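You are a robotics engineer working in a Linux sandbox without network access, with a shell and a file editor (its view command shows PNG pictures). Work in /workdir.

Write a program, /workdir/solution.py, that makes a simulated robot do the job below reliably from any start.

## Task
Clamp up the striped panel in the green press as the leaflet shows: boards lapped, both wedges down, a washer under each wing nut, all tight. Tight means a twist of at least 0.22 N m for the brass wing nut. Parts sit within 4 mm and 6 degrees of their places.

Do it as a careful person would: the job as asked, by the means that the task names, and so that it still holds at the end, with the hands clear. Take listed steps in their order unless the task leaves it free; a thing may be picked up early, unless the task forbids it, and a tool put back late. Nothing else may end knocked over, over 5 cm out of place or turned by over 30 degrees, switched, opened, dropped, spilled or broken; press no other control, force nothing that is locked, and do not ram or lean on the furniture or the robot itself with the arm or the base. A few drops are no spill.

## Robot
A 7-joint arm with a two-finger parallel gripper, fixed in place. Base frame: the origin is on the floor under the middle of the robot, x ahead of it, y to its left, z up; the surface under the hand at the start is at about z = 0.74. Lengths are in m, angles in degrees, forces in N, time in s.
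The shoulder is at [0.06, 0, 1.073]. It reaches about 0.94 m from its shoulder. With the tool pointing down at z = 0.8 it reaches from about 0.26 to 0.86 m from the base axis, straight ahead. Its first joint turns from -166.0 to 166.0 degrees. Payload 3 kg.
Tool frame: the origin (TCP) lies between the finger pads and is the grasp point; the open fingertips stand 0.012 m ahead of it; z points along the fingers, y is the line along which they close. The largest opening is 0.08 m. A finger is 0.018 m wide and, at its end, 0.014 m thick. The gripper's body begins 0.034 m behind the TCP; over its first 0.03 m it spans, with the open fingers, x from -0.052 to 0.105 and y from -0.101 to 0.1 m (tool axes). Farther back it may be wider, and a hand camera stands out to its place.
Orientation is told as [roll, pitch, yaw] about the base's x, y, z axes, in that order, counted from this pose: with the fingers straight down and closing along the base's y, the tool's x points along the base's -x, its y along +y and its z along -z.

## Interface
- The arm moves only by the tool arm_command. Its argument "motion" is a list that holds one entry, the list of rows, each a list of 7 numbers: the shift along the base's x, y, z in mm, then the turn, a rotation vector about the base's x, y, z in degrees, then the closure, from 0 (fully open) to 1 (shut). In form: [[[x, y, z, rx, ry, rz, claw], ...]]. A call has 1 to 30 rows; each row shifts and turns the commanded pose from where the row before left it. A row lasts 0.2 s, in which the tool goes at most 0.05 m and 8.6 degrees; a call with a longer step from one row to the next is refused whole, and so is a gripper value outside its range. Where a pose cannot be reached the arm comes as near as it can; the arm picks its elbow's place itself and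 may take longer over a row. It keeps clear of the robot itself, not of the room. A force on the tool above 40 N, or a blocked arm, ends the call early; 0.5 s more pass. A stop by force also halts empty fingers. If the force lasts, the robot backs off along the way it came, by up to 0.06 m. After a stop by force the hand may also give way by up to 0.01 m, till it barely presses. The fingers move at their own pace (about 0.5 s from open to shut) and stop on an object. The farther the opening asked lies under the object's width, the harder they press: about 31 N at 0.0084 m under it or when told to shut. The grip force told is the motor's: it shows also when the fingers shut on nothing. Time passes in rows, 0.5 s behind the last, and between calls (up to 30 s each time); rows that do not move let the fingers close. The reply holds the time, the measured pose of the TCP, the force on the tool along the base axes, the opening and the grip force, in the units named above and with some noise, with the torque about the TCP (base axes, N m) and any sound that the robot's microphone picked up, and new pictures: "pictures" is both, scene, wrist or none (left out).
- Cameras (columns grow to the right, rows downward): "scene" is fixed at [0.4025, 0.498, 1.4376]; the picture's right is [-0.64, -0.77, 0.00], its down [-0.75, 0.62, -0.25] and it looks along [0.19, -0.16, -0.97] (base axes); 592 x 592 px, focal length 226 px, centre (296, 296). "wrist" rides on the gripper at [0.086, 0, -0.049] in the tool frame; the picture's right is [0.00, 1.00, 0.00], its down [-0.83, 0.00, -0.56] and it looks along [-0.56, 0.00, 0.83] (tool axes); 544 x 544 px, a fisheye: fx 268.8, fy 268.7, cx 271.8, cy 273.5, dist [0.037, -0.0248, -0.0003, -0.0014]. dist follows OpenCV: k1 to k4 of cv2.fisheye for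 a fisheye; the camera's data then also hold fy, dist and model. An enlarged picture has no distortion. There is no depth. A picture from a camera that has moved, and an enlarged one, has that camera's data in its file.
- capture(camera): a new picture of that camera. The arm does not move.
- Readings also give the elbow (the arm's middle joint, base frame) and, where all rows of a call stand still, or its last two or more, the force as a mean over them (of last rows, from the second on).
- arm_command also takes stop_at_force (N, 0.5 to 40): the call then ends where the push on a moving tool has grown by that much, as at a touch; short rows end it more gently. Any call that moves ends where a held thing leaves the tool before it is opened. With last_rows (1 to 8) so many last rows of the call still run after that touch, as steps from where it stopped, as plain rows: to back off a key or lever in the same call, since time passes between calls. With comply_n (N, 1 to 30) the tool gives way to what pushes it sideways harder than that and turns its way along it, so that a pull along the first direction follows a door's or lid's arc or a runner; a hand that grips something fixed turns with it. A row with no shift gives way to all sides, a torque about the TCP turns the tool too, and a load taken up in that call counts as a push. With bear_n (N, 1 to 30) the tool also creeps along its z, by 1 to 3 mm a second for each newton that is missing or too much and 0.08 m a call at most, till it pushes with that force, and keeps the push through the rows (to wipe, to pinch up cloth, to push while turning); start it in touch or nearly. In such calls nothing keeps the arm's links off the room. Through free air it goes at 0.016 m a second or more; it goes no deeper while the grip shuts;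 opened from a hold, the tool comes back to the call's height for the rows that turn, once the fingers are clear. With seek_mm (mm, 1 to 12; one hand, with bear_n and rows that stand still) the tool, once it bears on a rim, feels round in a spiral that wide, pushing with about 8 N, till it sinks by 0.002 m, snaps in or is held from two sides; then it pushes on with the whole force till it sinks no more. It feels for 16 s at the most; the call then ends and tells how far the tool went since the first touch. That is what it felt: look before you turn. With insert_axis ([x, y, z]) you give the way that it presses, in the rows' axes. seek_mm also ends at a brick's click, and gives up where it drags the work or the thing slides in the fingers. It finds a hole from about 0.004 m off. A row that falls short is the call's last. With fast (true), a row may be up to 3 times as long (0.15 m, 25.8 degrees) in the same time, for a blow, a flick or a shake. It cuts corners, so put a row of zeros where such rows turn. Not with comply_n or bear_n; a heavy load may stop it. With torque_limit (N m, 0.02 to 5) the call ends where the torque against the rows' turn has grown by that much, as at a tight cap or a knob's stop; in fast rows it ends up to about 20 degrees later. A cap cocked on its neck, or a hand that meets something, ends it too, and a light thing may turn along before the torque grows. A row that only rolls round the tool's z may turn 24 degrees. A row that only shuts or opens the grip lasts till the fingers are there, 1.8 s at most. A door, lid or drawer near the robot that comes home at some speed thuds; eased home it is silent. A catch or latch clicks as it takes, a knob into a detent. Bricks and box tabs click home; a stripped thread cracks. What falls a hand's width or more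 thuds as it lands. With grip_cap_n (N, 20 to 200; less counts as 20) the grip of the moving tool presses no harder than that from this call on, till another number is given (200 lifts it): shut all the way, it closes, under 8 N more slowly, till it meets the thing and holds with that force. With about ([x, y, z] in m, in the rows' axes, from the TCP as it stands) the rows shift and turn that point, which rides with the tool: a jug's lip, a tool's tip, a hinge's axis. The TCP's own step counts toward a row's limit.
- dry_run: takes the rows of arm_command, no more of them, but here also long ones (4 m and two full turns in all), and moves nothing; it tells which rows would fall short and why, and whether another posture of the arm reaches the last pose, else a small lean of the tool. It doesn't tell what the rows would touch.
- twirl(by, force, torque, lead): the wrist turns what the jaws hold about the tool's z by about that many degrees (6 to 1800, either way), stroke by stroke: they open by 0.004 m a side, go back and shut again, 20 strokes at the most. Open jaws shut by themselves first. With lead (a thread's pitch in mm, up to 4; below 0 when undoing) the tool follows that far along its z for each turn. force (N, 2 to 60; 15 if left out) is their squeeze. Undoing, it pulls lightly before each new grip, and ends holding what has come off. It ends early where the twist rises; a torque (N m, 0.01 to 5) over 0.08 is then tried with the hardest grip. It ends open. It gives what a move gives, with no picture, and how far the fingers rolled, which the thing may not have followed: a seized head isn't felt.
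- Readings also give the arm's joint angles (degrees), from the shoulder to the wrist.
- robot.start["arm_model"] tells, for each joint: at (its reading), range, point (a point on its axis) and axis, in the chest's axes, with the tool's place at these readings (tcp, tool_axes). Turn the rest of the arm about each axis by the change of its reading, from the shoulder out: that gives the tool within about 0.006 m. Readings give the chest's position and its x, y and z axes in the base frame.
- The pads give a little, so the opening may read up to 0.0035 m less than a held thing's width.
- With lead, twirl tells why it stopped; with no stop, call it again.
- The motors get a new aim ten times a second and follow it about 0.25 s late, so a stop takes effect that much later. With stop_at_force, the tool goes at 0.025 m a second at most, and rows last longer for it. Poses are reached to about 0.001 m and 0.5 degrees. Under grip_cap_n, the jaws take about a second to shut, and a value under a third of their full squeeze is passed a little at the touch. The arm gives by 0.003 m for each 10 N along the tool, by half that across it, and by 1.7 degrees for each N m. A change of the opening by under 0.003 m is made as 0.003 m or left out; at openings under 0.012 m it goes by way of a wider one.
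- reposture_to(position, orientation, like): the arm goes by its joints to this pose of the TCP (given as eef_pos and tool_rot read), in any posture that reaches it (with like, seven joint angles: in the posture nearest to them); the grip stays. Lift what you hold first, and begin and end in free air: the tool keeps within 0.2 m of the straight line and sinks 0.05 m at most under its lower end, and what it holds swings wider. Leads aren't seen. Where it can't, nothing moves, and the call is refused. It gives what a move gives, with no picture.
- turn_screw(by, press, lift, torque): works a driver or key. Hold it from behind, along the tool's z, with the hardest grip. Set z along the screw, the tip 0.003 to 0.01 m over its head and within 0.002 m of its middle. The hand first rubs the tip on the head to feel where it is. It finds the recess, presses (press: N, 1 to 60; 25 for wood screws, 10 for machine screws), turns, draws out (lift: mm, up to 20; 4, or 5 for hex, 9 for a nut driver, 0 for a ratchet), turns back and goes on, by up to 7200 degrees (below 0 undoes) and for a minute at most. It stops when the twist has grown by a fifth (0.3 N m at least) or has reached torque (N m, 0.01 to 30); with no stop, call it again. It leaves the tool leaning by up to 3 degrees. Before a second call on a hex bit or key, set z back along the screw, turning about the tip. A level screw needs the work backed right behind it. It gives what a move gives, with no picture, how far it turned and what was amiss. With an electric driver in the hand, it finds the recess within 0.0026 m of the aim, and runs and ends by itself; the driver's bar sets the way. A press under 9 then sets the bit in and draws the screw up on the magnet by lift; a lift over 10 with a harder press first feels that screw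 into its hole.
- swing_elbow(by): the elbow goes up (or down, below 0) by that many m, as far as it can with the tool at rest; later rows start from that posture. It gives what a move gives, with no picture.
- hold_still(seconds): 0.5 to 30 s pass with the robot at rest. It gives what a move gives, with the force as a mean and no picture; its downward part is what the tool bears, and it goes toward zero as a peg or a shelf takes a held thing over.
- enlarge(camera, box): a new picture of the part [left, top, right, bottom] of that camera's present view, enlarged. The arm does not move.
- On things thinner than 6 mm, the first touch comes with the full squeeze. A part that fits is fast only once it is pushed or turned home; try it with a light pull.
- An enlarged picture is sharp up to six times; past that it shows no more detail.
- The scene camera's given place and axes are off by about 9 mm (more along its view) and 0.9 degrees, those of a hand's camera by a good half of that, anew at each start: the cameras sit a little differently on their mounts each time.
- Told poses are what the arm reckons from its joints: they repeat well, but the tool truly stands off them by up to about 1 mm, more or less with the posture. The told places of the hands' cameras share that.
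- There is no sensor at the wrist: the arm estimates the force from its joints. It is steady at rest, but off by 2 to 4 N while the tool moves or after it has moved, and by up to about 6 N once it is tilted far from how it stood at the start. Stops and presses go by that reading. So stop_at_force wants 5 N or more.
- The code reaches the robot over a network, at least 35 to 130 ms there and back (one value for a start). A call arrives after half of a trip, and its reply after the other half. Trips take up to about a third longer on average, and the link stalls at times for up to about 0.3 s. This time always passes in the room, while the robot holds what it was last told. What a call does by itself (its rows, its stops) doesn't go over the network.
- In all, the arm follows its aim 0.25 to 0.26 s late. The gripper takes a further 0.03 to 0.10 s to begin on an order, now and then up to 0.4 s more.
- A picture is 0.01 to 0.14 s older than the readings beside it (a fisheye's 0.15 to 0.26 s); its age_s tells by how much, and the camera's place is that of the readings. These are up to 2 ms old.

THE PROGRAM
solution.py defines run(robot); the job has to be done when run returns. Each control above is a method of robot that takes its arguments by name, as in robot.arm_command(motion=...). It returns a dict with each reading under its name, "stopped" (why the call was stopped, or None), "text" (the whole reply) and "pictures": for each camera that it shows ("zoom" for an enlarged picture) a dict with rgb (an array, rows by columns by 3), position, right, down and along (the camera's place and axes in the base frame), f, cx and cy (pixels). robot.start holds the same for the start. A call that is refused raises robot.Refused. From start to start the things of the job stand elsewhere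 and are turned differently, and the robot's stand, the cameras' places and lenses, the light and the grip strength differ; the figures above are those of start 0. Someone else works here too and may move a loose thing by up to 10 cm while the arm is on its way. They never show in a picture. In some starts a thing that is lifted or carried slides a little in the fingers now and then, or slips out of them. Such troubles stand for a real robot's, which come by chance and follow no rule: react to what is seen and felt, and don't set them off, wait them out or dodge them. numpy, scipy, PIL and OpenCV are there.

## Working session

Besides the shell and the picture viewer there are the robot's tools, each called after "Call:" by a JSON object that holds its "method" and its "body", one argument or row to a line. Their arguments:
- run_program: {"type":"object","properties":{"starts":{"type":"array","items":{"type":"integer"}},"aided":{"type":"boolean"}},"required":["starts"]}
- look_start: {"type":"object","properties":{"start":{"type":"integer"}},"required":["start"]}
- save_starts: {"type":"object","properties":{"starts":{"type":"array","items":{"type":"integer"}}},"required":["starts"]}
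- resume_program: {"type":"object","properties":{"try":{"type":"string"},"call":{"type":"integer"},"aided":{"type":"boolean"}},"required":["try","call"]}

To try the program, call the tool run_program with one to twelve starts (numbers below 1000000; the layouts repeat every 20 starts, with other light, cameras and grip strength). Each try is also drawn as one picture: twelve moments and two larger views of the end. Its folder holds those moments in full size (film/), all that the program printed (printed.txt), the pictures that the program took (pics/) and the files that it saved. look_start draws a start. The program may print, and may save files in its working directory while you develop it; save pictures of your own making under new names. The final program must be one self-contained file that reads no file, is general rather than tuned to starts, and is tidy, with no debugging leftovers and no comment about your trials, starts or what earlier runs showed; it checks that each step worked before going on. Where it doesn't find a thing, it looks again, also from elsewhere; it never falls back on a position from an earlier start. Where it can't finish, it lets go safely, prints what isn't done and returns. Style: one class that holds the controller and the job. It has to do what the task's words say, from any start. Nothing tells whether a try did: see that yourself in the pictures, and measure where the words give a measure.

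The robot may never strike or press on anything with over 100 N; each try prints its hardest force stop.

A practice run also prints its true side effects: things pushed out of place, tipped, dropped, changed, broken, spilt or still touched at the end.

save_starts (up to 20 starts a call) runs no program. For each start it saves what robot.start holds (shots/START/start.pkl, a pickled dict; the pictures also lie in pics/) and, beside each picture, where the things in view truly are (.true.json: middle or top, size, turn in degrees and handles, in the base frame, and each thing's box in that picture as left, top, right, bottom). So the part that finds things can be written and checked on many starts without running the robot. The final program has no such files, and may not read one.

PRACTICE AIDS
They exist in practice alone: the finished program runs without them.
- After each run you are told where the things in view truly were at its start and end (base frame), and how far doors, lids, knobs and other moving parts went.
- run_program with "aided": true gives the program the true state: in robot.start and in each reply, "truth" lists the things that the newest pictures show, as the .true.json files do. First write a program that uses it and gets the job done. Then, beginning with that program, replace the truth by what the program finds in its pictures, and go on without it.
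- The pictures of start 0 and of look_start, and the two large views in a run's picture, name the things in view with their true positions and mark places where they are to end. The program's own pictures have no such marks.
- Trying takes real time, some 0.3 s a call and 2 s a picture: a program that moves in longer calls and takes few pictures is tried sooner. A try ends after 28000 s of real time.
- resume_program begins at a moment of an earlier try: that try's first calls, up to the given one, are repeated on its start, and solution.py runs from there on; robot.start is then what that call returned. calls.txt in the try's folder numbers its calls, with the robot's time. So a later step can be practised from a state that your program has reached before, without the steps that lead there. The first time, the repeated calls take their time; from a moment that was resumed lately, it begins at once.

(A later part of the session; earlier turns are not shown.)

```bash
cd /workdir && cat src/c_motion.py src/d_find.py
```

```text
# ---------------------------------------------------------------- paths

CRUISE_Z = BENCH_Z + 0.11
APPROACH = 0.045
RELEASE_SLACK = 0.003
STILL = np.zeros(6)


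class Mishap(Exception):
    """A step did not go as planned."""


def lean_and_yaw(frame):
    """A tool pose as a lean from the vertical, then a yaw that the wrist reaches without wrapping."""
    lean = rotation_between(-UP, frame[:3, 2])
    middle = heading(frame[:3, 3]) + 45
    yaw = middle + wrapped(heading(-lean.T @ frame[:3, 0]) - middle)
    return turn(UP, -yaw) @ Rotation.from_matrix(lean).as_rotvec(degrees=True), yaw


def rows_between(start, end, stride):
    """Rows of a straight move. A last row of 3 mm makes the arm land within about 0.2 mm."""
    (lean, yaw), (end_lean, end_yaw) = lean_and_yaw(start), lean_and_yaw(end)
    shift = (end[:3, 3] - start[:3, 3]) / MM
    length = np.linalg.norm(shift)
    angle = abs(end_yaw - yaw) + np.linalg.norm(end_lean - lean)
    if length < 0.05 and angle < 0.05:
        return []
    tail = 3 / length if length > 6 and stride > 3 else 0
    count = int(np.ceil(max(length * (1 - tail) / stride, angle / 8)))
    shares = np.unique([*np.linspace(0, 1 - tail, count + 1), 1])
    angle_shares = np.minimum(shares / (1 - tail), 1)
    axes = [turn(UP, yaw + (end_yaw - yaw) * share) @ turn(lean + (end_lean - lean) * share, 1)
            for share in angle_shares]
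    return [np.r_[shift * share, Rotation.from_matrix(after @ before.T).as_rotvec(degrees=True)]
            for share, before, after in zip(np.diff(shares), axes, axes[1:])]


def along_tool(tool, distance):
    return shifted(tool, tool[:3, 2] * distance)


def hand_gap(tool, opening, obstacles, most=6 * MM):
    """How far the hand is from the bench and the obstacles, up to a most."""
    hand = hand_parts(tool, opening, "body")
    most = min(most, *(lowest(part) - BENCH_Z for part in hand))
    for part, obstacle in product(hand, obstacles):
        if most > 0:
            most = gap_between(part, obstacle, most)
    return most


# ---------------------------------------------------------------- grips and places

NUT_GRIP = 10.5 * MM
NUT_FLATS = 22.5


def grips(centre, width, yaws, pitches=(0,), shifts=(0,), backs=(0,), sides=(0,), cost=0.0, exact=True):
    """Tool poses in a part's axes (mm). Only an exact grip will do to put the part into the press.

    Shifts go along the part, the first being the best; backs and sides move the pads off the centre.
    """
    return [SimpleNamespace(
        pose=pose((centre + shift * tool_axes(yaw)[:, 0]) * MM, tool_axes(yaw, pitch))
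        @ pose((side * MM, 0, -back * MM)), width=width * MM, exact=exact, pitch=pitch,
        cost=cost + abs(pitch) / 30 + abs(shift - shifts[0]) / 25 + (back + abs(side)) / 3)
        for yaw, pitch, shift, back, side in product(yaws, pitches, shifts, backs, sides)]


def board_grips(middle, width):
    centre, yaws = (middle, 0, 14.2), (90, -90)
    return (grips(centre, width, yaws, shifts=(8, -6, 25, 40))
            + grips(centre, width, yaws, (0, -15), (0, -25, 25, -45, 45, -65, 65), exact=False))


GRIPS = {
    "caul": grips((0, 0, 12), 22, (0, 180), shifts=(42, 30, 55, 70), backs=(0, 2))
    + grips((0, 0, 12), 22, (0, 180), [20], shifts=(30, 25, 20, 15, 10), backs=(0, 2), cost=0.5)
    + grips((0, 0, 10), 22, (0, 180), shifts=(0, *range(-130, 131, 20)), backs=(0, 3), exact=False),
    "first board": board_grips(-3.1, 29.8),
    "lapped board": board_grips(-3.1, 29.8),
    "last board": board_grips(0, 36),
    "wedge": [grip for width, yaws in ((25.2, (90, -90)), (22, (0, 180))) for grip in
              grips((0, 0, 19), width, yaws, (0, -15, 15), backs=(0, 4, 8))
              + grips((0, 0, 12), width, yaws, range(-135, 136, 5), backs=(3, 7, 10), exact=False)],
    "washer": grips((0, 0, 10.8), 24, range(0, 360, 15)),
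    "nut": grips(UP * NUT_GRIP / MM, 19.1, (-NUT_FLATS, 180 - NUT_FLATS), backs=(0, 2))
    + grips(UP * NUT_GRIP / MM, 19.1, (NUT_FLATS, 180 + NUT_FLATS, 0, 180), backs=(0, 2), cost=0.3)
    + grips((0, 0, 4), 19.1, (0, 180), range(-45, 46, 15), backs=(3, 6), cost=1, exact=False)
    + grips((0, 0, 10), 40.2, (90, -90), range(-165, 166, 3), backs=(6, 9), sides=(0, -6, 6), exact=False),
}


def order(kind, x, y, z, turns=(0, 180), most_drop=20, walnut=False):
    """A place in the press (mm), the ways that a part may be turned there and how far it may slide in."""
    return SimpleNamespace(kind=kind, walnut=walnut, most_drop=most_drop * MM,
                           seats=[pose(np.array([x, y, z]) * MM, turn(UP, angle)) for angle in turns])


PANEL = [("first board", True), ("lapped board", False), ("lapped board", True),
         ("lapped board", False), ("lapped board", True), ("last board", False)]
FIRST_BOARD_X, BOARD_PITCH, BOARD_GAP = -83.2, 30, 0.7
WEDGE_DOWN = 64.7
THREAD_PITCH = 1.25 * MM
NUT_GAP = 0.4 * MM
NUT_TORQUES = (0.25, 0.45)
STROKE_END = -45
RIGHTS_ITSELF = {"nut": 39, "wedge": 8}
SEARCH_ROUNDS = [((0.33, -0.33), 0.34), ((0.4, 0, -0.4), 0.28), ((0.5, 0.2, -0.2, -0.5), 0.24)]
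ATTEMPTS = 6


def sits_at(part, goal):
    """Whether a part lies level and in line within 3 mm of a goal."""
    off = inverse(goal) @ part.pose
    in_line = part.kind == "washer" or abs(wrapped(heading(off[:3, 0]), 180)) < 4
    return np.linalg.norm(off[:3, 3]) < 3 * MM and angle_between(off[:3, 2], UP) < 4 and in_line


# ---------------------------------------------------------------- finding things

def ground_grid(centre, half, step, height):
    ticks = np.arange(-half, half, step)
    xs, ys = np.meshgrid(ticks + centre[0], ticks + centre[1])
    return np.dstack([xs, ys, np.full_like(xs, height)])


def log_colours(rgb):
    return np.log(cv2.GaussianBlur(rgb.astype(np.float32), (0, 0), 1) + 6)


def is_green(colours):
    red, green, blue = np.moveaxis(colours, -1, 0)
    return (green - 0.7 * red - 0.3 * blue > 0.075) & (green > blue + 0.1) & (green > red - 0.05)


def green_base(pictures, centre, half):
    """The rough pose of the press's green base, its y pointing away from the robot, or None."""
    step, best, least = 4 * MM, None, 0.08
    grid = ground_grid(centre, half, step, BENCH_Z + 20 * MM)
    for picture in pictures:
        where = picture_pixels(picture, apply(inverse(camera_pose(picture)), grid))
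        mask = is_green(log_colours(sample(picture["rgb"], where, 0))).astype(np.uint8)
        mask = cv2.morphologyEx(mask, cv2.MORPH_CLOSE, np.ones((7, 7), np.uint8))
        for outline in cv2.findContours(mask, cv2.RETR_EXTERNAL, cv2.CHAIN_APPROX_NONE)[0]:
            middle, sides, angle = cv2.minAreaRect(outline)
            misfit = np.abs(np.sort(sides) * step - (0.19, 0.31)).sum()
            if misfit < least:
                place = grid[0, 0] + np.r_[middle, 0] * step
                across = heading(place) + wrapped(angle + 90 * (sides[0] > sides[1]) - heading(place), 180)
                best, least = pose(place, turn(UP, across - 90)), misfit
    return best


def press_in(view, rough):
    guesses = [thing("press", rough @ pose(rotation=turn(UP, angle))) for angle in (-2, 0, 2)]
    press = search(guesses, [view], lattice((24, 24, 0), 3), 3, others=())[0]
    fit(press, [view], reach=6, doubt=spread(8, (1, 1, 2)))
    return press


def best_supported(parts):
    return max(parts, key=lambda part: part.support)


def calibrate(rough, views, mount):
    """The press and the camera's mount that fit views of the press and the fingers."""
    press = best_supported(press_in(views[0], rough @ pose(rotation=turn(UP, angle)))
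                           for angle in (0, 180))
    seen = [press_in(view, press.pose) for view in views]
    pairs = [(view.tool, inverse(view.camera) @ one.pose) for view, one in zip(views, seen)
             if one.support > 0.8 * press.support]

    def misfit(steps):
        corners = press.shape.corners[0]
        target = apply(nudged(press.pose, steps[:6]), corners)
        gaps = [apply(tool @ nudged(mount, steps[6:]) @ relative, corners) - target
                for tool, relative in pairs]
        return np.r_[np.ravel(gaps), 0.2 * steps[6:9]] / MM

    steps = least_squares(misfit, np.zeros(12), x_scale=MM, loss="soft_l1").x
    press.pose, mount = nudged(press.pose, steps[:6]), nudged(mount, steps[6:])
    for reach, with_fingers in ((3, False), (3.5, True)):
        for view in views:
            view.camera = view.tool @ mount
        mount = nudged(mount, fit(press, views, reach=reach, doubt=spread(5, 1),
                                  mount_doubt=spread(5, 0.7), with_fingers=with_fingers))
    return press, mount


def mark_foreground(view, material, centre, known):
    """Marks what stands out from the grey bench as this material, save the hand and known parts."""
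    colours = log_colours(view.rgb)
    covered = silhouette(view, hand_parts(view.tool, view.opening) + known)
    view.clear = 1 - cv2.dilate(covered, np.ones((5, 5), np.uint8)).astype(np.float32)
    span = min(0.17, np.linalg.norm(view.camera[:3, 3] - centre) * len(covered) / view.f / 2)
    where = project(view, ground_grid(centre, span, span / 40, BENCH_Z))
    bench = np.exp(sample(colours, where)[sample(view.clear * ~is_green(colours), where, 0) > 0.99])
    if len(bench) < 100:
        bench = np.full((1, 3), 130.0)
    tint = bench[:, 0] - bench[:, 2]
    bench = bench[tint <= np.percentile(tint, 45)]
    view.light = colours.mean(2)
    view.tint = colours - np.median(np.log(bench), axis=0).astype(np.float32)
    red, green, blue = np.moveaxis(view.tint, -1, 0)
    bright = np.clip((np.exp(view.light) - np.percentile(bench.mean(1), 85) - 15) / 35, 0, 1)
    warm = np.clip((red - blue - 0.1) / 0.2, 0, 1)
    yellow = np.clip((green - blue - 1.2 * np.abs(red - green) - 0.04) / 0.2, 0, 1)
    glare = np.clip((np.exp(view.light) - 205) / 25, 0, 1)
    strength = {"wood": warm + bright, "steel": bright - warm - yellow,
                "brass": yellow + (bright + glare) / 2}
    view.foreground = (np.clip(strength[material], 0, 1) * view.clear).astype(np.float32)
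    view.foreground[is_green(colours) & (red < green - 0.08)] = 0


def foreground_map(views, grid):
    """The foreground that the views agree on, at the height of a grid."""
    layers = []
    for view in views:
        where = project(view, grid)
        layers.append(np.where(sample(view.clear, where, 0) > 0.99, sample(view.foreground, where), 2))
    least = np.min(layers, axis=0)
    return np.where(least < 2, least, 0).astype(np.float32)


def patches(views, centre, half, height, sizes):
    """Places and headings of foreground patches of about these sizes (mm), the clearest first."""
    step = 2.0
    grid = ground_grid(centre, half, step * MM, height)
    image = foreground_map(views, grid)
    pivot = ((len(image) - 1) / 2,) * 2
    best, headings = np.zeros_like(image), np.zeros_like(image)
    for length, width in sizes:
        cells = int(length / step), int(width / step)
        for angle in np.arange(0, 180, min(30, 450 / length)):
            matrix = cv2.getRotationMatrix2D(pivot, angle, 1)
            level = cv2.warpAffine(image, matrix, image.shape)
            inside = cv2.blur(level, (cells[0] - 1 | 1, cells[1] - 1 | 1))
            strips = cv2.blur(level, (3, cells[1] | 1)), cv2.blur(level, (cells[0] | 1, 3))
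            round_about = [np.roll(strip, side * (count // 2 + 3), axis)
                           for strip, count, axis in zip(strips, cells, (1, 0)) for side in (1, -1)]
            contrast = inside - 0.5 * np.mean(round_about, axis=0) - 0.3 * np.max(round_about, axis=0)
            contrast = cv2.warpAffine(contrast, matrix, image.shape, flags=cv2.WARP_INVERSE_MAP | 1)
            headings[contrast > best] = angle
            best = np.maximum(best, contrast)
    found = []
    while best.max() > 0.25 and len(found) < 12:
        row, column = np.unravel_index(best.argmax(), best.shape)
        frame = pose(grid[row, column], turn(UP, headings[row, column]))
        found.append(SimpleNamespace(pose=frame, score=best[row, column]))
        local = np.abs(apply(inverse(frame), grid)) / MM
        best[(local[..., 0] < 0.6 * length + 8) & (local[..., 1] < 0.6 * width + 8)] = 0
    return found


def find_mat(views, near):
    """The mat near a pose: it is a little lighter than the bench. Wood must be marked in the views."""
    step, best, mat = 2 * MM, 0.0, None
    flat = ground_grid((0, 0), 0.26, step, 0)
    size = np.ptp(SHAPES["mat"].points, axis=0)
    bare = [np.where(cv2.erode(view.clear * (view.foreground < 0.2), np.ones((5, 5))), view.light, np.nan)
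            for view in views]
    for angle in np.arange(-10, 10.1, 0.5):
        frame = near @ pose(rotation=turn(UP, angle))
        lights = np.array([sample(light, project(view, apply(frame, flat)), np.nan)
                           for view, light in zip(views, bare)])
        score, shift = 0.0, np.zeros(3)
        for axis, rows in enumerate((lights, lights.transpose(0, 2, 1))):
            slopes = np.ma.masked_invalid(rows[:, 70:-70:2, 2:] - rows[:, 70:-70:2, :-2])
            rises = np.ma.median(slopes, axis=(0, 1)).filled(0) * np.minimum(slopes.count((0, 1)) / 40, 1)
            rises += 5 * np.clip(slopes.filled(0), -0.15, 0.15).mean((0, 1))
            span = round(size[axis] / step)
            pairs = rises[:-span] - rises[span:]
            score, shift[axis] = score + pairs.max(), flat[0, pairs.argmax() + 1, 0] + size[axis] / 2
        if score > best:
            best, mat = score, thing("mat", frame @ pose(shift), support=score)
    return mat


def find_leaflet(view, near):
    """The leaflet that stands about at a pose, leaning toward its x, or None."""
    mark_foreground(view, "wood", near[:3, 3], [])
    guesses = [thing("leaflet", near @ pose(rotation=turn(UP, angle))) for angle in range(-21, 22, 3)]
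    leaflet = search(guesses, [view], lattice((150, 150, 0), 7.5), 7.5)[0]
    fit(leaflet, [view], reach=12, doubt=spread((10, 10, 2), (1, 1, 3)))
    return leaflet if leaflet.support > 0.3 else None


def spins(axis, angles):
    return [turn(axis, angle) for angle in angles]


def all_attitudes(step, period):
    """Rotations about step degrees apart, for a shape that repeats after period degrees round its z."""
    attitudes = []
    for tilt in np.arange(0, 181, step):
        count = max(1, round(360 * np.sin(np.radians(tilt)) / step))
        attitudes += [turn(UP, way) @ turn((1, 0, 0), tilt) @ turn(UP, roll)
                      for way in np.arange(count) * 360 / count for roll in np.arange(0, period, step)]
    return attitudes


def bar_attitudes(rolls, pitches):
    """Attitudes of a bar that lies about along x."""
    return [turn((0, 1, 0), pitch) @ turn((1, 0, 0), roll) for pitch in pitches for roll in rolls]


def family(kinds, count, material, sizes, height, attitudes, look_alikes=(np.eye(3),)):
    return SimpleNamespace(**locals())


# Sizes are those of a part's patch from above, at its height over the bench (mm). Attitudes are
# tried in sets, the likeliest first. Look-alikes are turns after which a part looks much the same.
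FAMILIES = {
    "caul": family(["caul"], 4, "wood", [(290, 22)], 18,
                   [[np.eye(3)], bar_attitudes(range(-75, 91, 15), range(-6, 7, 2))]),
    "board": family(["lapped board", "first board", "last board"], 6, "wood", [(160, 34)], 18,
                    [[attitude @ spin for attitude in bar_attitudes(*ranges) for spin in spins(UP, (90, -90))]
                     for ranges in (([0], [0]), (range(-40, 41, 10), range(-8, 9, 4)))],
                    spins(UP, (0, 180))),
    "washer": family(["washer"], 4, "steel", [(22, 22)], 19,
                     [[np.eye(3)], [attitude for attitude in all_attitudes(15, 1) if attitude[2, 2] > 0.4]]),
    "nut": family(["nut"], 4, "brass", [(34, 14), (20, 20)], 15,
                  [spins(UP, range(0, 180, 10))
                   + [spin @ turn((1, 0, 0), 120) for spin in spins(UP, range(0, 360, 10))],
                   all_attitudes(20, 180)]),
    "wedge": family(["wedge"], 2, "wood", [(48, 22), (22, 22)], 23,
                    [spins(UP, range(0, 90, 10))
                     + [spin @ turn((0, 1, 0), 90) for spin in spins(UP, range(0, 180, 10))],
                     [attitude for attitude in all_attitudes(15, 90) if attitude[2, 2] > -0.1]],
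                    [spin @ end for spin in spins(UP, (0, 90)) for end in spins((1, 0, 0), (0, 180))]),
}


def resting(kind, position, attitude, level):
    """A part over a position, its lowest point on a level."""
    depth = (SHAPES[kind].points @ attitude[2]).min()
    return thing(kind, pose((*position[:2], level - depth), attitude))


def identify(group, rough, levels, views, others):
    """The part of a family that close views show near a rough pose, resting on one of the levels."""
    step, fitted = 3, []
    shifts = np.vstack([lattice((12, 12, 0), step) + UP * (level - levels[0]) for level in levels])
    for attitudes in group.attitudes:
        guesses = [resting(kind, rough[:3, 3], rough[:3, :3] @ attitude, levels[0])
                   for kind in group.kinds for attitude in attitudes]
        leaders = []
        for guess in search(guesses, views, shifts, step):
            if len(leaders) < 3 and all(np.trace(guess.pose[:3, :3].T @ other.pose[:3, :3]) < 2.98
                                        for other in leaders):
                leaders.append(guess)
        for guess in leaders:
            fit(guess, views, others, reach=4)
        lead = best_supported(leaders)
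        variants = [thing(kind, lead.pose @ pose(rotation=twist))
                    for kind in group.kinds for twist in group.look_alikes]
        for variant in variants:
            fit(variant, views, others, reach=3)
        fitted += variants
        if best_supported(fitted).support > 0.7:
            break
    part = best_supported(fitted)
    if part.kind in ("caul", "washer") and part.pose[2, 2] < 0:
        part.pose = part.pose @ pose(rotation=turn((1, 0, 0), 180))
    return part


def is_walnut(board, views):
    """Walnut is redder for its brightness than pale wood."""
    face = apply(board.pose, lattice((8, 60, 0), 4) + (-3 * MM, 0, 7 * MM))
    tints = np.vstack([sample(view.tint, project(view, face)[None])[0] for view in views])
    red, green, _ = np.median(tints, axis=0)
    return red - green > 0.06 + 0.2 * max(green, 0)


def board_by_its_end(board, walnut, views, end_view, others):
    """Tells from a close view of its end which board of this wood it is, and which way round it lies."""
    variants = [thing(kind, board.pose @ pose(rotation=spin), walnut=walnut)
                for kind in ("lapped board", "first board" if walnut else "last board")
                for spin in spins(UP, (0, 180))]
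    for variant in variants:
        fit(variant, [*views, end_view], others, reach=3)
        end = thing(variant.kind, variant.pose)
        fit(end, [end_view], others, reach=1, doubt=spread(0.3, 0.1))
        variant.merit = 2 * variant.support + end.support
    return max(variants, key=lambda variant: variant.merit)


def family_of(kind):
    return next(name for name, group in FAMILIES.items() if kind in group.kinds)
```

```bash
cd /workdir && cat src/e_arm.py src/f_stock.py
```

```text
# ---------------------------------------------------------------- the controller and the job

class PanelClamper:
    def __init__(self, robot):
        self.robot = robot
        self.reading = robot.start
        self.claw = 0.0
        self.arm = {key: np.array(value, float) for key, value in robot.start["arm_model"].items()}
        self.arm["axis"] = unit(self.arm["axis"])
        self.arm["tool"] = pose(self.arm["tcp"],
                                Rotation.from_matrix(self.arm["tool_axes"].T).as_matrix())
        self.chest = pose(robot.start["chest position"], np.array(robot.start["chest axes"]).T)
        self.lens = robot.start["pictures"]["wrist"]
        self.told_mount = inverse(self.tool) @ camera_pose(self.lens)
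        self.mount = self.told_mount
        self.press = None
        self.furniture = []
        self.placed = []
        self.loose = []
        self.wanted = None
        self.held = None
        self.failed_picks = []

    # ------------------------------------------------------------ moving

    @property
    def tool(self):
        tilt = Rotation.from_euler("xyz", self.reading["tool_rot"], degrees=True).as_matrix()
        return pose(self.reading["eef_pos"], tilt @ FINGERS_DOWN)

    @property
    def opening(self):
        return self.reading["gripper_width"]

    def joints_for(self, target):
        return solve_joints(self.arm, inverse(self.chest) @ target)

    def command(self, rows, **options):
        """Runs rows of shifts (mm) and turns (degrees); tells whether all of them ran."""
        rows = [[*map(float, row), self.claw] for row in rows]
        for first in range(0, len(rows), 30):
            self.reading = self.robot.arm_command(motion=[rows[first:first + 30]], **options)
            if self.reading["stopped"]:
                return False
        return True

    def move(self, *targets, stride=40, rest=0, **options):
        """Goes straight from pose to pose, by stride mm a row, and rests for some rows."""
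        rows, start = [], self.tool
        for target in targets:
            rows += rows_between(start, target, stride)
            start = target
        return self.command(rows + [STILL] * rest, **options)

    def settle(self, target):
        """Comes to a pose finely. The arm ignores steps under 1 mm, so it goes by way of a lift."""
        for _ in range(3):
            if np.linalg.norm(self.tool[:3, 3] - target[:3, 3]) < 0.25 * MM:
                return
            self.move(shifted(target, 3 * MM * UP))
            self.move(target, rest=1)

    def set_opening(self, opening):
        self.claw = float(np.clip(1 - opening / FULL_OPENING, 0, 1))
        self.command([STILL] * 2)

    def travel(self, target, rest=0):
        """Goes up, over everything on the bench, and down to a pose.

        A long way leads along the middle of the bench, clear of the leaflet, and the hand turns there.
        """
        stops = [shifted(end, UP * max(0.0, CRUISE_Z - self.lowest_point(end))) for end in (self.tool, target)]
        if self.press and np.linalg.norm(stops[1][:3, 3] - stops[0][:3, 3]) > 0.1:
            away = self.press.pose[:3, 1] * np.sign(self.press.pose[:3, 1] @ self.press.pose[:3, 3])
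            beyond = [max(0.0, away @ (stop[:3, 3] - self.press.pose[:3, 3])) for stop in stops]
            stops[1:1] = [shifted(stop, -away * distance) for stop, distance in zip(stops, beyond)]
        if not self.move(*stops, target, rest=rest):
            raise Mishap(f"the arm was stopped on its way: {self.reading['stopped']}")

    def lowest_point(self, tool):
        parts = hand_parts(tool, self.opening, "body")
        points = [apply(part.pose, part.shape.points) for part in parts]
        if self.held:
            points.append(apply(tool @ self.held.in_hand, self.held.shape.points))
        return np.vstack(points)[:, 2].min()

    def lift_elbow(self):
        """The elbow wanders sideways over long moves; this brings it back over the arm."""
        high = pose((*self.tool[:2, 3], max(self.tool[2, 3], CRUISE_Z + 0.06)),
                    tool_axes(lean_and_yaw(self.tool)[1]))
        joints = self.joints_for(self.tool)
        if joints is None or abs(joints[4] - self.reading["joint angles"][4]) < 12:
            return
        self.travel(high)
        try:
            self.reading = self.robot.reposture_to(
                position=list(self.reading["eef_pos"]), orientation=list(self.reading["tool_rot"]),
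                like=joints.tolist())
        except self.robot.Refused as refusal:
            print(f"The elbow stays where it is: {refusal}")

    # ------------------------------------------------------------ looking

    def look(self, points):
        """An enlarged picture of the wrist camera that spans these points."""
        where = picture_pixels(self.lens, apply(inverse(self.tool @ self.mount), points))
        middle = np.clip((where.min(0) + where.max(0)) / 2, 90, 454)
        half = np.clip((where.max(0) - where.min(0)) / 2, 45, None)
        box = np.clip([*(middle - half), *(middle + half)], 40, 504).astype(int).tolist()
        picture = self.robot.enlarge(camera="wrist", box=box)["pictures"]["zoom"]
        tool = camera_pose(picture) @ inverse(self.told_mount)
        return make_view(picture, tool, self.mount, self.opening)

    def bring_camera(self, eye, yaw, pitches=(0, -10, -20)):
        """Brings the camera to a place, or as near to it as the arm reaches."""
        inward = np.r_[self.chest[:2, 3] - eye[:2], 0]
        inward = unit(inward) * np.sign(np.linalg.norm(inward) - 0.4)
        for shortfall in np.arange(0, 0.2, 0.02):
            for pitch in pitches:
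                axes = tool_axes(yaw, pitch)
                target = pose(eye + shortfall * inward - axes @ self.mount[:3, 3], axes)
                if (self.joints_for(target) is not None
                        and hand_gap(target, FULL_OPENING, self.furniture, 0.03) > 0.025):
                    self.travel(target, rest=2)
                    return
        raise Mishap("a viewpoint is out of reach")

    def look_round(self, centre, points, yaw, offsets, pitches=(0, -10, -20)):
        """Pictures of points from several places, given as offsets (ahead, left, up) from a centre."""
        views = []
        for offset in offsets:
            self.bring_camera(centre + turn(UP, yaw) @ offset, yaw, pitches)
            views.append(self.look(points))
        return views

    def find_press(self):
        """Finds the press, and from it and the fingers how the camera truly sits on the hand."""
        rough = green_base(self.robot.start["pictures"].values(), (0, 0), 0.9)
        for azimuth in (0, 45, -45, 90, -90):
            if rough is not None:
                break
            self.bring_camera(turn(UP, azimuth) @ (0.35, 0, 0) + (BENCH_Z + 0.38) * UP, azimuth, (20, 0))
            rough = green_base(self.robot.capture(camera="wrist")["pictures"].values(), (0, 0), 0.9)
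        if rough is None:
            raise Mishap("the green press was not found")
        centre, yaw = rough[:3, 3], heading(rough[:3, 1])
        frame = apply(rough, block((-185, 185), (-125, 125), (0, 60)) * MM)
        views = self.look_round(centre, frame, yaw, [(-0.06, 0, 0.34)], (20, 10, 0))
        self.lift_elbow()
        closer = green_base(self.robot.capture(camera="wrist")["pictures"].values(), centre[:2], 0.3)
        rough = rough if closer is None else closer
        views += self.look_round(centre, frame, yaw, [(-0.15, 0.12, 0.28), (-0.15, -0.12, 0.28)])
        views += self.look_round(centre, frame, yaw + 90, [(-0.19, 0, 0.26)])
        self.travel(pose(apply(rough, (0, -0.04, 0.055)), tool_axes(yaw)), rest=2)
        views.append(self.look(apply(self.tool, block((0, 9), (-65, 65), (0, 60)) * MM)))
        self.press, self.mount = calibrate(rough, views, self.mount)
        if self.press.support < 0.6:
            raise Mishap("the press does not look as it should")

    def shift_press(self, seen):
        """Moves the press, and what is in it, along the bench to where it was seen."""
        change = inverse(self.press.pose) @ seen.pose
        self.press.pose = self.press.pose @ pose(change[:3, 3] * (1, 1, 0), turn(UP, heading(change[:3, 0])))
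        for part in self.placed:
            part.pose = self.press.pose @ part.seat

    def follow_press(self, view, others=(), reach=2.5, doubt=spread((1, 1, 0.25), (0.02, 0.02, 0.15))):
        """Corrects the press's place by a view, which also makes up for the arm's error in this posture."""
        seen = thing("press", self.press.pose)
        fit(seen, [view], [*self.placed, *others], reach=reach, doubt=doubt, play=EXACT)
        if seen.support > 0.3:
            self.shift_press(seen)
        return seen.support > 0.3

    def find_press_again(self):
        centre = self.press.pose[:3, 3]
        frame = apply(self.press.pose, block((-230, 230), (-170, 170), (0, 60)) * MM)
        view, = self.look_round(centre, frame, heading(self.bench_frame(0, 0, 0)[:3, 1]), [(-0.12, 0, 0.32)])
        wide = dict(reach=6, doubt=spread((8, 8, 0.25), (0.02, 0.02, 2)))
        if not self.follow_press(view, **wide):
            guesses = [thing("press", self.press.pose @ pose(rotation=spin))
                       for spin in spins(UP, range(-30, 31, 2))]
            self.shift_press(search(guesses, [view], lattice((110, 110, 0), 5), 5, others=())[0])
            self.follow_press(view, **wide)

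    # ------------------------------------------------------------ taking stock

    @property
    def fixed(self):
        return [self.press, *self.placed]

    @property
    def mats(self):
        return [part for part in self.furniture if part.kind == "mat"]

    def bench_frame(self, right, away, height):
        """A pose beside the press, its y pointing away from the robot."""
        centre, across = self.press.pose[:3, 3], heading(self.press.pose[:3, 1])
        axes = turn(UP, heading(centre) + wrapped(across - heading(centre), 180) - 90)
        return pose((*(centre + axes @ (right, away, 0))[:2], height), axes)

    def locate_leaflet(self):
        near = self.bench_frame(0, 0.2, BENCH_Z) @ pose(rotation=turn(UP, 90))
        span = apply(near, block((-70, 150), (-330, 330), (0, 260)) * MM)
        view, = self.look_round(near[:3, 3], span, heading(near[:3, 0]), [(-0.3, 0, 0.44)], (-10, -20))
        self.furniture += filter(None, [find_leaflet(view, near)])

    def survey(self, frame, height):
        """Three pictures from high above a stretch of the bench."""
        centre = frame[:3, 3]
        offsets = [(-0.08, 0, height + 0.03), (-0.11, 0.15, height), (-0.11, -0.15, height)]
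        rim = centre + lathe([(280, 0)]) * MM
        views = self.look_round(centre, rim, heading(centre), offsets, (10, 0, -10, -20))
        self.lift_elbow()
        return views

    def examine(self, name, rough):
        """Looks closely at a patch; the part of that family which lies there, or None."""
        group, centre = FAMILIES[name], rough[:3, 3]
        half, yaw = max(length for length, _ in group.sizes) / 2, heading(centre)
        if half > 50:
            yaw += wrapped(heading(rough[:3, 0]) - yaw, 180)
        back = 0.09 + 1.3 * half * MM
        offsets = [(-back, 0.085, 0.165), (-0.7 * half * MM, 0, 0.19 + 0.3 * half * MM), (-back, -0.085, 0.165)]
        span = apply(rough, block((-half - 20, half + 20), (-35, 35), (-15, 25)) * MM)
        views = self.look_round(centre, span, yaw, offsets)
        others = self.fixed + self.loose
        for view in views:
            mark_foreground(view, group.material, centre, others)
        levels = {round(height_under(centre + offset, self.mats + self.fixed), 3)
                  for offset in lattice((20, 20, 0), 20)}
        if name == "washer":
            levels.add(WASHER_BAR_Z)
        part = identify(group, rough, sorted(levels), views, others)
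        part.walnut = False
        if name == "board" and part.support > 0.4:
            near = min(apply(part.pose, [(0, -0.077, 0), (0, 0.077, 0)]),
                       key=lambda end: np.linalg.norm(end - self.tool[:3, 3]))
            end_view = self.look(near + lattice((15, 15, 0), 15))
            part = board_by_its_end(part, is_walnut(part, views), views, end_view, others)
        return part if part.support > 0.42 else None

    def missing(self, name):
        group = FAMILIES[name]
        return group.count - sum(part.kind in group.kinds for part in self.loose + self.placed)

    def take_stock(self, places=(0.33, -0.33), height=0.34, tries=5):
        """Finds the loose parts that are not yet known, from above these places beside the press."""
        frames = [self.bench_frame(right, -0.03, MAT_Z) for right in places]
        surveys = [(frame, self.survey(frame, height)) for frame in frames]
        leaflets = [part for part in self.furniture if part.kind == "leaflet"]
        for frame, views in surveys * (not self.mats):
            for view in views:
                mark_foreground(view, "wood", frame[:3, 3], self.fixed)
            self.furniture.append(find_mat(views, frame))
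        for name, group in FAMILIES.items():
            found = []
            for frame, views in surveys * (self.missing(name) > 0):
                for view in views:
                    mark_foreground(view, group.material, frame[:3, 3], self.fixed + self.loose + leaflets)
                found += patches(views, frame[:3, 3], 0.3, BENCH_Z + group.height * MM, group.sizes)
            misses = 0
            for patch in sorted(found, key=lambda patch: 2.5 * self.off_the_mats(patch) - patch.score):
                taken = any(np.linalg.norm((part.pose - patch.pose)[:2, 3]) < 0.02 for part in self.loose)
                if self.missing(name) > 0 and misses < tries and not taken:
                    part = self.examine(name, patch.pose)
                    self.loose += filter(None, [part])
                    misses += part is None

    def off_the_mats(self, patch):
        corner = SHAPES["mat"].points.max(0)
        return min(np.linalg.norm(np.maximum(np.abs(inverse(mat.pose) @ patch.pose)[:2, 3] - corner[:2], 0))
                   for mat in self.mats)

    def parts_for(self, place):
        """The loose parts that would fit a place. Where none is known, looks again, also from elsewhere."""
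        name = family_of(place.kind)
        for round_number, (places, height) in enumerate([*SEARCH_ROUNDS, (None, None)]):
            parts = [part for part in self.loose if (part.kind, part.walnut) == (place.kind, place.walnut)]
            if parts or places is None:
                return parts
            if round_number or self.missing(name) <= 0:
                self.loose = [part for part in self.loose if family_of(part.kind) != name]
            self.take_stock(places, height, tries=8)

    def find_again(self, part):
        """Looks for a part where it was last known; if it has gone, takes stock."""
        name = family_of(part.kind)
        along = part.pose[:3, np.ptp(part.shape.points, axis=0).argmax()]
        level = height_under(part.pose[:3, 3], self.mats + self.fixed)
        found = self.examine(name, pose((*part.pose[:2, 3], level + 0.01), turn(UP, heading(along))))
        if found:
            self.loose.append(found)
        else:
            self.take_stock()
```

```bash
cd /workdir && cat src/g_handle.py
```

```text
    # ------------------------------------------------------------ planning

    def obstacles(self, without=None):
        return [part for part in self.furniture + self.fixed + self.loose if part is not without]

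    def reaches(self, tool):
        """Whether the arm comes to a pose and to one before it, with reach to spare and its wrist clear."""
        outward = 5 * MM * unit(np.r_[tool[:2, 3] - self.chest[:2, 3], 0])
        for back in (APPROACH, 0):
            joints = self.joints_for(shifted(along_tool(tool, -back), outward))
            if joints is None or abs(joints[4]) > 115:
                return False
        wrist = thing("wrist", pose(apply(self.chest, arm_frames(self.arm, joints)[0][5])))
        return lowest(wrist) > BENCH_Z + 0.015 and all(gap_between(wrist, other) > 0.01
                                                      for other in self.obstacles())

    def pick_option(self, part, grip):
        """The slack of each finger and the risk of taking a part by a grip, or None."""
        tool = part.pose @ grip.pose
        lean = angle_between(tool[:3, 2], -UP)
        if lean > 60:
            return None
        obstacles = self.obstacles(without=part)
        gaps = {}
        for slack in (5 * MM, 3.2 * MM, 2 * MM):
            gaps[slack] = min(slack, hand_gap(tool, grip.width + 2 * slack, obstacles + [part]))
            if gaps[slack] > 0.7 * slack:
                break
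        slack = max(gaps, key=lambda slack: round(gaps[slack], 4))
        if gaps[slack] < 0.5 * MM:
            return None
        gap = min(gaps[slack], hand_gap(tool, grip.width, obstacles),
                  hand_gap(along_tool(tool, -0.012), grip.width + 2 * slack, obstacles))
        if gap < 0.5 * MM or not self.reaches(tool):
            return None
        shunned = sum(np.abs(tool - failed).max() < 0.02 for failed in self.failed_picks)
        return slack, lean / 30 + max(0.0, 3 - gap / MM) + 3 * shunned

    def release_height(self, part, tool, width, most):
        """How far over a pose the hand must let go of a part to touch nothing, or None."""
        obstacles = self.obstacles(without=part)

        def clear(rise):
            return all(hand_gap(shifted(tool, UP * rise), width + extra, obstacles, 1.2 * MM) >= 1.2 * MM
                       for extra in (2 * RELEASE_SLACK, 0))

        rises = np.arange(0, most + 0.1 * MM, 0.5 * MM)
        first = 0 if clear(0) else bisect_left(rises, True, key=clear) if clear(most) else None
        if first is None or first == len(rises) or not self.reaches(shifted(tool, UP * rises[first])):
            return None
        return rises[first]

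    def landing(self, part, grip, goals, most_drop, budget=np.inf, known=None):
        """The cheapest of some (goal, cost) pairs to bring a gripped part to, or None."""
        best, known = None, {} if known is None else known
        for goal, cost in sorted(goals, key=lambda pair: pair[1])[:48]:
            if cost >= budget:
                break
            tool = goal @ grip.pose
            key = tuple(tool.round(4).ravel())
            if key not in known:
                known[key] = self.release_height(part, tool, grip.width, most_drop)
            if known[key] is not None and cost + known[key] / (5 * MM) < budget:
                budget = cost + known[key] / (5 * MM)
                best = SimpleNamespace(part=part, grip=grip, goal=goal, drop=known[key], cost=budget)
        return best

    def plan(self, part, grips, goals_for, most_drop):
        """The cheapest way to take a part and to bring it to one of the goals for that grip, or None."""
        best, least, known = None, np.inf, {}
        for grip in sorted(grips, key=lambda grip: grip.cost):
            option = grip.cost < least and self.pick_option(part, grip)
            if option:
                slack, risk = option
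                plan = self.landing(part, grip, goals_for(grip), most_drop, least - grip.cost - risk, known)
                if plan:
                    plan.slack, plan.risk, plan.cost = slack, risk, plan.cost + grip.cost + risk
                    best, least = plan, plan.cost
        return best

    def plan_for_press(self, part, place):
        """Brings a part to its place with the camera looking ahead, or with a nut, ready for a half turn."""
        goals = [self.press.pose @ seat for seat in place.seats]
        facing = heading(self.bench_frame(0, 0, 0)[:3, 1])
        if part.kind == "nut":
            facing = heading(goals[0][:3, 3]) + STROKE_END + 180

        def goals_for(grip):
            return [(goal, abs(wrapped(heading(-(goal @ grip.pose)[:3, 0]) - facing)) / 120) for goal in goals]

        return self.plan(part, [grip for grip in GRIPS[part.kind] if grip.exact], goals_for, place.most_drop)

    def room_on(self, mat, part):
        """A function that tells how far points on a mat are from its edges and from other things."""
        step, corner = 4 * MM, SHAPES["mat"].points.max(0)[:2]

        def cells(points):
            return ((apply(inverse(mat.pose), points)[..., :2] + corner) / step + 1).astype(np.int32)

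        free = np.pad(np.ones((2 * corner[::-1] / step).astype(int), np.uint8), 1)
        for other in self.obstacles(without=part):
            if other.kind != "mat":
                cv2.fillConvexPoly(free, cv2.convexHull(cells(apply(other.pose, other.shape.points))), 0)
        room = cv2.distanceTransform(free, cv2.DIST_L2, 3) * step
        return lambda points: sample(room, cells(points), 0)

    def goals_aside(self, part):
        """A function that gives (goal, cost) pairs on the mats for a grip.

        The part is stood upright, or so nearly that it rights itself; failing that it is only moved.
        """
        rooms = [(apply(mat.pose, lattice((105, 150, 0), 15)), heading(mat.pose[:3, 0]), self.room_on(mat, part))
                 for mat in self.mats]
        outline = part.shape.skin[::1 + len(part.shape.skin) // 60]

        def best_spots(attitude, tool_yaw, cost):
            for spots, mat_yaw, room in rooms:
                turned = turn(UP, mat_yaw + tool_yaw) @ attitude
                gaps = room(spots[:, None] + outline @ turned.T).min(1)
                costs = (np.maximum(0.06 - gaps, 0) / 0.02 + np.abs(np.hypot(*spots.T[:2]) - 0.55) / 0.1
                         + np.linalg.norm(spots - part.pose[:3, 3], axis=1) / 0.3 + 99 * (gaps < 0.008))
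                spot = spots[costs.argmin()]
                twist = abs(wrapped(mat_yaw + tool_yaw - heading(spot) - 30)) / 180
                toward_robot = 3 * max(0.0, 0.3 - turned[:2, 2] @ unit(spot[:2])) * (turned[2, 2] < 0.5)
                if costs.min() < 99:
                    yield resting(part.kind, spot, turned, MAT_Z).pose, cost + costs.min() + twist + toward_robot

        def goals_for(grip):
            options = [(pitch, abs(grip.pitch - pitch) / 3) for pitch in
                       {np.clip(grip.pitch, -46 + ease, 61 - ease) for ease in range(0, 13, 3)}
                       if abs(grip.pitch - pitch) <= RIGHTS_ITSELF.get(part.kind, 0)]
            attitudes = [(tool_axes(0, pitch) @ grip.pose[:3, :3].T, cost) for pitch, cost in options]
            if not attitudes:
                tool_yaw = lean_and_yaw(part.pose @ grip.pose)[1]
                attitudes = [(turn(UP, -tool_yaw) @ part.pose[:3, :3], 30)]
            return [goal for attitude, cost in attitudes for tool_yaw in range(0, 360, 90)
                    for goal in best_spots(attitude, tool_yaw, cost)]

        return goals_for

    # ------------------------------------------------------------ handling

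    def lower(self, target, force=8):
        """Goes to a pose, the last stretch slowly; tells whether it got there without a touch."""
        way = target[:3, 3] - self.tool[:3, 3]
        near = shifted(target, -unit(way) * min(np.linalg.norm(way), 0.012))
        rows = rows_between(self.tool, near, 4.5) + rows_between(near, target, 2.5)
        return self.command(rows, stop_at_force=force)

    def look_at(self, part, margin=0.01):
        """A picture of a part, or of as much of it as is near the camera."""
        points = apply(inverse(self.tool) @ part.pose, part.shape.skin)
        points = points[points[:, 0] > min(-0.03, points[:, 0].max() - 0.06)]
        return self.look(apply(self.tool, points + margin * unit(points - points.mean(0))))

    def see_again(self, part):
        """Corrects a part's pose by one more picture; tells whether it is still there."""
        fit(part, [self.look_at(part)], self.obstacles(without=part), reach=2.5,
            doubt=spread((1.5, 1.5, 0.4), (0.5, 0.5, 1.5)))
        return part.support > 0.35

    def pick(self, plan):
        part, grip = plan.part, plan.grip
        self.set_opening(grip.width + 2 * plan.slack)
        self.travel(along_tool(part.pose @ grip.pose, -APPROACH), rest=2)
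        self.loose.remove(part)
        self.wanted = part
        if not self.see_again(part):
            raise Mishap(f"the {part.kind} is no longer where it was")
        tool = part.pose @ grip.pose
        self.failed_picks.append(tool)
        self.move(along_tool(tool, -0.028), stride=15)
        if not self.lower(tool) or np.linalg.norm((self.tool - tool)[:3, 3]) > 2 * MM:
            raise Mishap(f"the fingers did not get round the {part.kind}")
        self.set_opening(0)
        if not -4.5 * MM < self.opening - grip.width < 2 * MM:
            raise Mishap(f"the fingers did not close on the {part.kind}")
        self.failed_picks.pop()
        part.taken_as = shifted(inverse(grip.pose), (inverse(self.tool) @ tool)[:3, 3] * (1, 0, 1))
        part.grip, part.in_hand, self.held = grip, part.taken_as, part
        if not self.move(shifted(self.tool, 0.015 * UP), stride=6):
            raise Mishap(f"the {part.kind} did not come up")

    def see_in_hand(self):
        """Finds how the held part sits in the fingers. They square it, but it may slide between them."""
        part = self.held
        part.pose = self.tool @ part.taken_as
        view = self.look_at(part, 0.014)
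        axes = view.tool[:3, :3]
        kept = thing(part.kind, view.tool @ part.taken_as)
        fit(kept, [view], reach=2.5, doubt=spread((2, 0.3, 0.35), (0.3, 1.5, 0.3)), play=EXACT, axes=axes)
        guesses = [thing(part.kind, view.tool @ pose(rotation=spin) @ part.taken_as)
                   for spin in spins((0, 1, 0), range(-24, 25, 3))
                   + spins(UP, (NUT_FLATS, -NUT_FLATS)) * (part.kind == "nut")]
        slid = search(guesses, [view], lattice((12, 0, 9), 1.5) @ axes.T, 1.5, others=())[:3]
        for guess in slid:
            fit(guess, [view], reach=2.5, doubt=spread((4, 0.3, 4), (0.3, 5, 0.3)), play=EXACT, axes=axes)
        if best_supported(slid).support > kept.support + 0.12:
            kept = best_supported(slid)
            part.taken_as = inverse(view.tool) @ kept.pose
        if kept.support < 0.3:
            raise Mishap(f"the {part.kind} does not sit well in the fingers")
        part.pose, part.support, part.in_hand = kept.pose, kept.support, inverse(view.tool) @ kept.pose

    def let_go(self):
        width, self.held = self.held.grip.width, None
        self.set_opening(width + 2 * RELEASE_SLACK)
        self.move(along_tool(self.tool, -APPROACH), stride=12, rest=2)

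    def lay_aside(self, plan):
        """Sets the held part down on a mat, and sees how it has come to lie."""
        part = self.held
        self.travel(shifted(plan.goal, UP * 0.04) @ plan.grip.pose, rest=2)
        with suppress(Mishap):
            self.see_in_hand()
        target = plan.goal @ inverse(part.in_hand)
        drop = self.release_height(part, target, part.grip.width, 4 * MM)
        self.lower(shifted(plan.goal, UP * plan.drop) @ plan.grip.pose if drop is None
                   else shifted(target, UP * drop))
        self.let_go()
        part.pose, self.wanted = plan.goal, None
        self.find_again(part)

    def fetch(self, place):
        """Takes a part for a place. One that can't be taken as the place needs it is laid aside first."""
        for _ in range(4):
            self.lift_elbow()
            parts = self.parts_for(place)
            if not parts:
                raise Mishap(f"no {place.kind} was found")
            parts = [part for part in parts if height_under(part.pose[:3, 3], self.fixed) > MAT_Z] or parts
            plans = []
            for part in parts:
                if all(plan.risk > 0.8 for plan in plans):
                    plans += filter(None, [self.plan_for_press(part, place)])
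            direct = bool(plans)
            for part in parts:
                if not plans:
                    plans += filter(None, [self.plan(part, GRIPS[part.kind], self.goals_aside(part), 3 * MM)])
            if not plans:
                self.wanted = parts[0]
                self.loose.remove(parts[0])
                raise Mishap(f"there is no way to take the {place.kind}")
            plan = min(plans, key=lambda plan: plan.cost)
            self.pick(plan)
            if direct:
                return inverse(self.press.pose) @ plan.goal
            self.lay_aside(plan)
        raise Mishap(f"the {place.kind} does not come to lie as it is needed")

    def free_hand(self):
        """After a mishap: sets down what is still held, opens the fingers and draws back."""
        self.command([STILL] * 2)
        part = self.held
        if part:
            part.pose = self.tool @ part.in_hand
        if part and self.opening > 2.5 * MM:
            self.move(shifted(self.tool, 0.02 * UP), stride=6)
            plan = self.landing(part, part.grip, self.goals_aside(part)(part.grip), 0.02)
            if plan is None:
                raise Mishap(f"there is no room to set the {part.kind} down")
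            self.lay_aside(plan)
        else:
            self.held = None
            if self.claw == 1 and self.opening > 2.5 * MM:
                self.set_opening(self.opening + 0.008)
            self.move(along_tool(self.tool, -APPROACH), stride=12)

    def recover(self):
        self.free_hand()
        self.set_opening(FULL_OPENING)
        self.find_press_again()
        part, self.wanted = self.wanted, None
        if part:
            self.find_again(part)

    def install(self, place, put):
        """Fetches a part and puts it in its place, trying anew after a mishap."""
        for attempt in range(ATTEMPTS):
            try:
                if attempt:
                    self.recover()
                return put(self.fetch(place), place.most_drop)
            except Mishap as mishap:
                print(f"A try with the {place.kind} failed: {mishap}.")
        raise Mishap(f"the {place.kind} could not be put in its place")

    # ------------------------------------------------------------ putting parts in

    def hand_at(self, x, y, z):
        """The tool's pose at a point of the press (mm), the fingers closing along the press."""
        return pose(apply(self.press.pose, np.array([x, y, z]) * MM),
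                    tool_axes(heading(self.bench_frame(0, 0, 0)[:3, 1])))

    def hover(self, seat):
        """Holds the part just over its seat; returns the tool's pose that would put it there."""
        part, rise = self.held, 0.0
        while min(gap_between(thing(part.kind, self.press.pose @ shifted(seat, UP * rise)), other)
                  for other in self.fixed) < 3 * MM:
            rise += MM
        self.travel(self.press.pose @ shifted(seat, UP * (rise + 0.022)) @ inverse(part.in_hand), rest=2)
        for look in range(4):
            self.see_in_hand()
            view = self.look(apply(self.tool, block((-30, 75), (-60, 60), (5, 50)) * MM))
            if not self.follow_press(view, [part]):
                raise Mishap("the press is no longer where it was")
            seated = self.press.pose @ seat @ inverse(part.in_hand)
            if look and np.linalg.norm((self.tool - seated)[:2, 3]) < 1.5 * MM:
                break
            self.move(shifted(seated, UP * (rise + 0.006)), stride=10, rest=2)
        self.move(shifted(seated, UP * rise), stride=10, rest=1)
        self.settle(shifted(seated, UP * rise))
        return seated

    def insert(self, seat, most_drop, force=8, short=2 * MM):
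        """Lowers the held part toward its seat, as far as the hand has room."""
        part = self.held
        for _ in range(3):
            seated = self.hover(seat)
            drop = self.release_height(part, seated, part.grip.width, most_drop + 2 * MM)
            if drop is None:
                raise Mishap(f"the {part.kind} has slid too far in the fingers")
            self.lower(shifted(seated, UP * drop), force)
            if self.tool[2, 3] < seated[2, 3] + drop + short:
                return
            self.move(shifted(self.tool, 0.01 * UP), stride=5)
        raise Mishap(f"the {part.kind} did not go in")

    def see_placed(self, part, seat):
        """Finds a part that was let go near its seat; tells whether it sits there."""
        part.pose = self.press.pose @ seat
        view = self.look(apply(self.tool, block((-60, 90), (-80, 80), (45, 80)) * MM))
        self.follow_press(view, [part])
        part.pose = self.press.pose @ seat
        fit(part, [view], self.fixed, reach=3, doubt=spread((2, 2, 0.7), 1), play=EXACT)
        return part.support > 0.5 and sits_at(part, self.press.pose @ seat)

    def count_in(self, part):
        part.seat, self.wanted = inverse(self.press.pose) @ part.pose, None
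        self.placed.append(part)
        return part

    def put(self, seat, most_drop):
        part = self.held
        self.insert(seat, most_drop)
        self.let_go()
        if not self.see_placed(part, seat):
            part.pose, self.wanted = self.press.pose @ seat, None
            self.find_again(part)
            seen = [other for other in self.loose if other.kind == part.kind and sits_at(other, part.pose)]
            if not seen:
                raise Mishap(f"the {part.kind} does not sit in its place")
            part = seen[0]
            self.loose.remove(part)
        return self.count_in(part)
```

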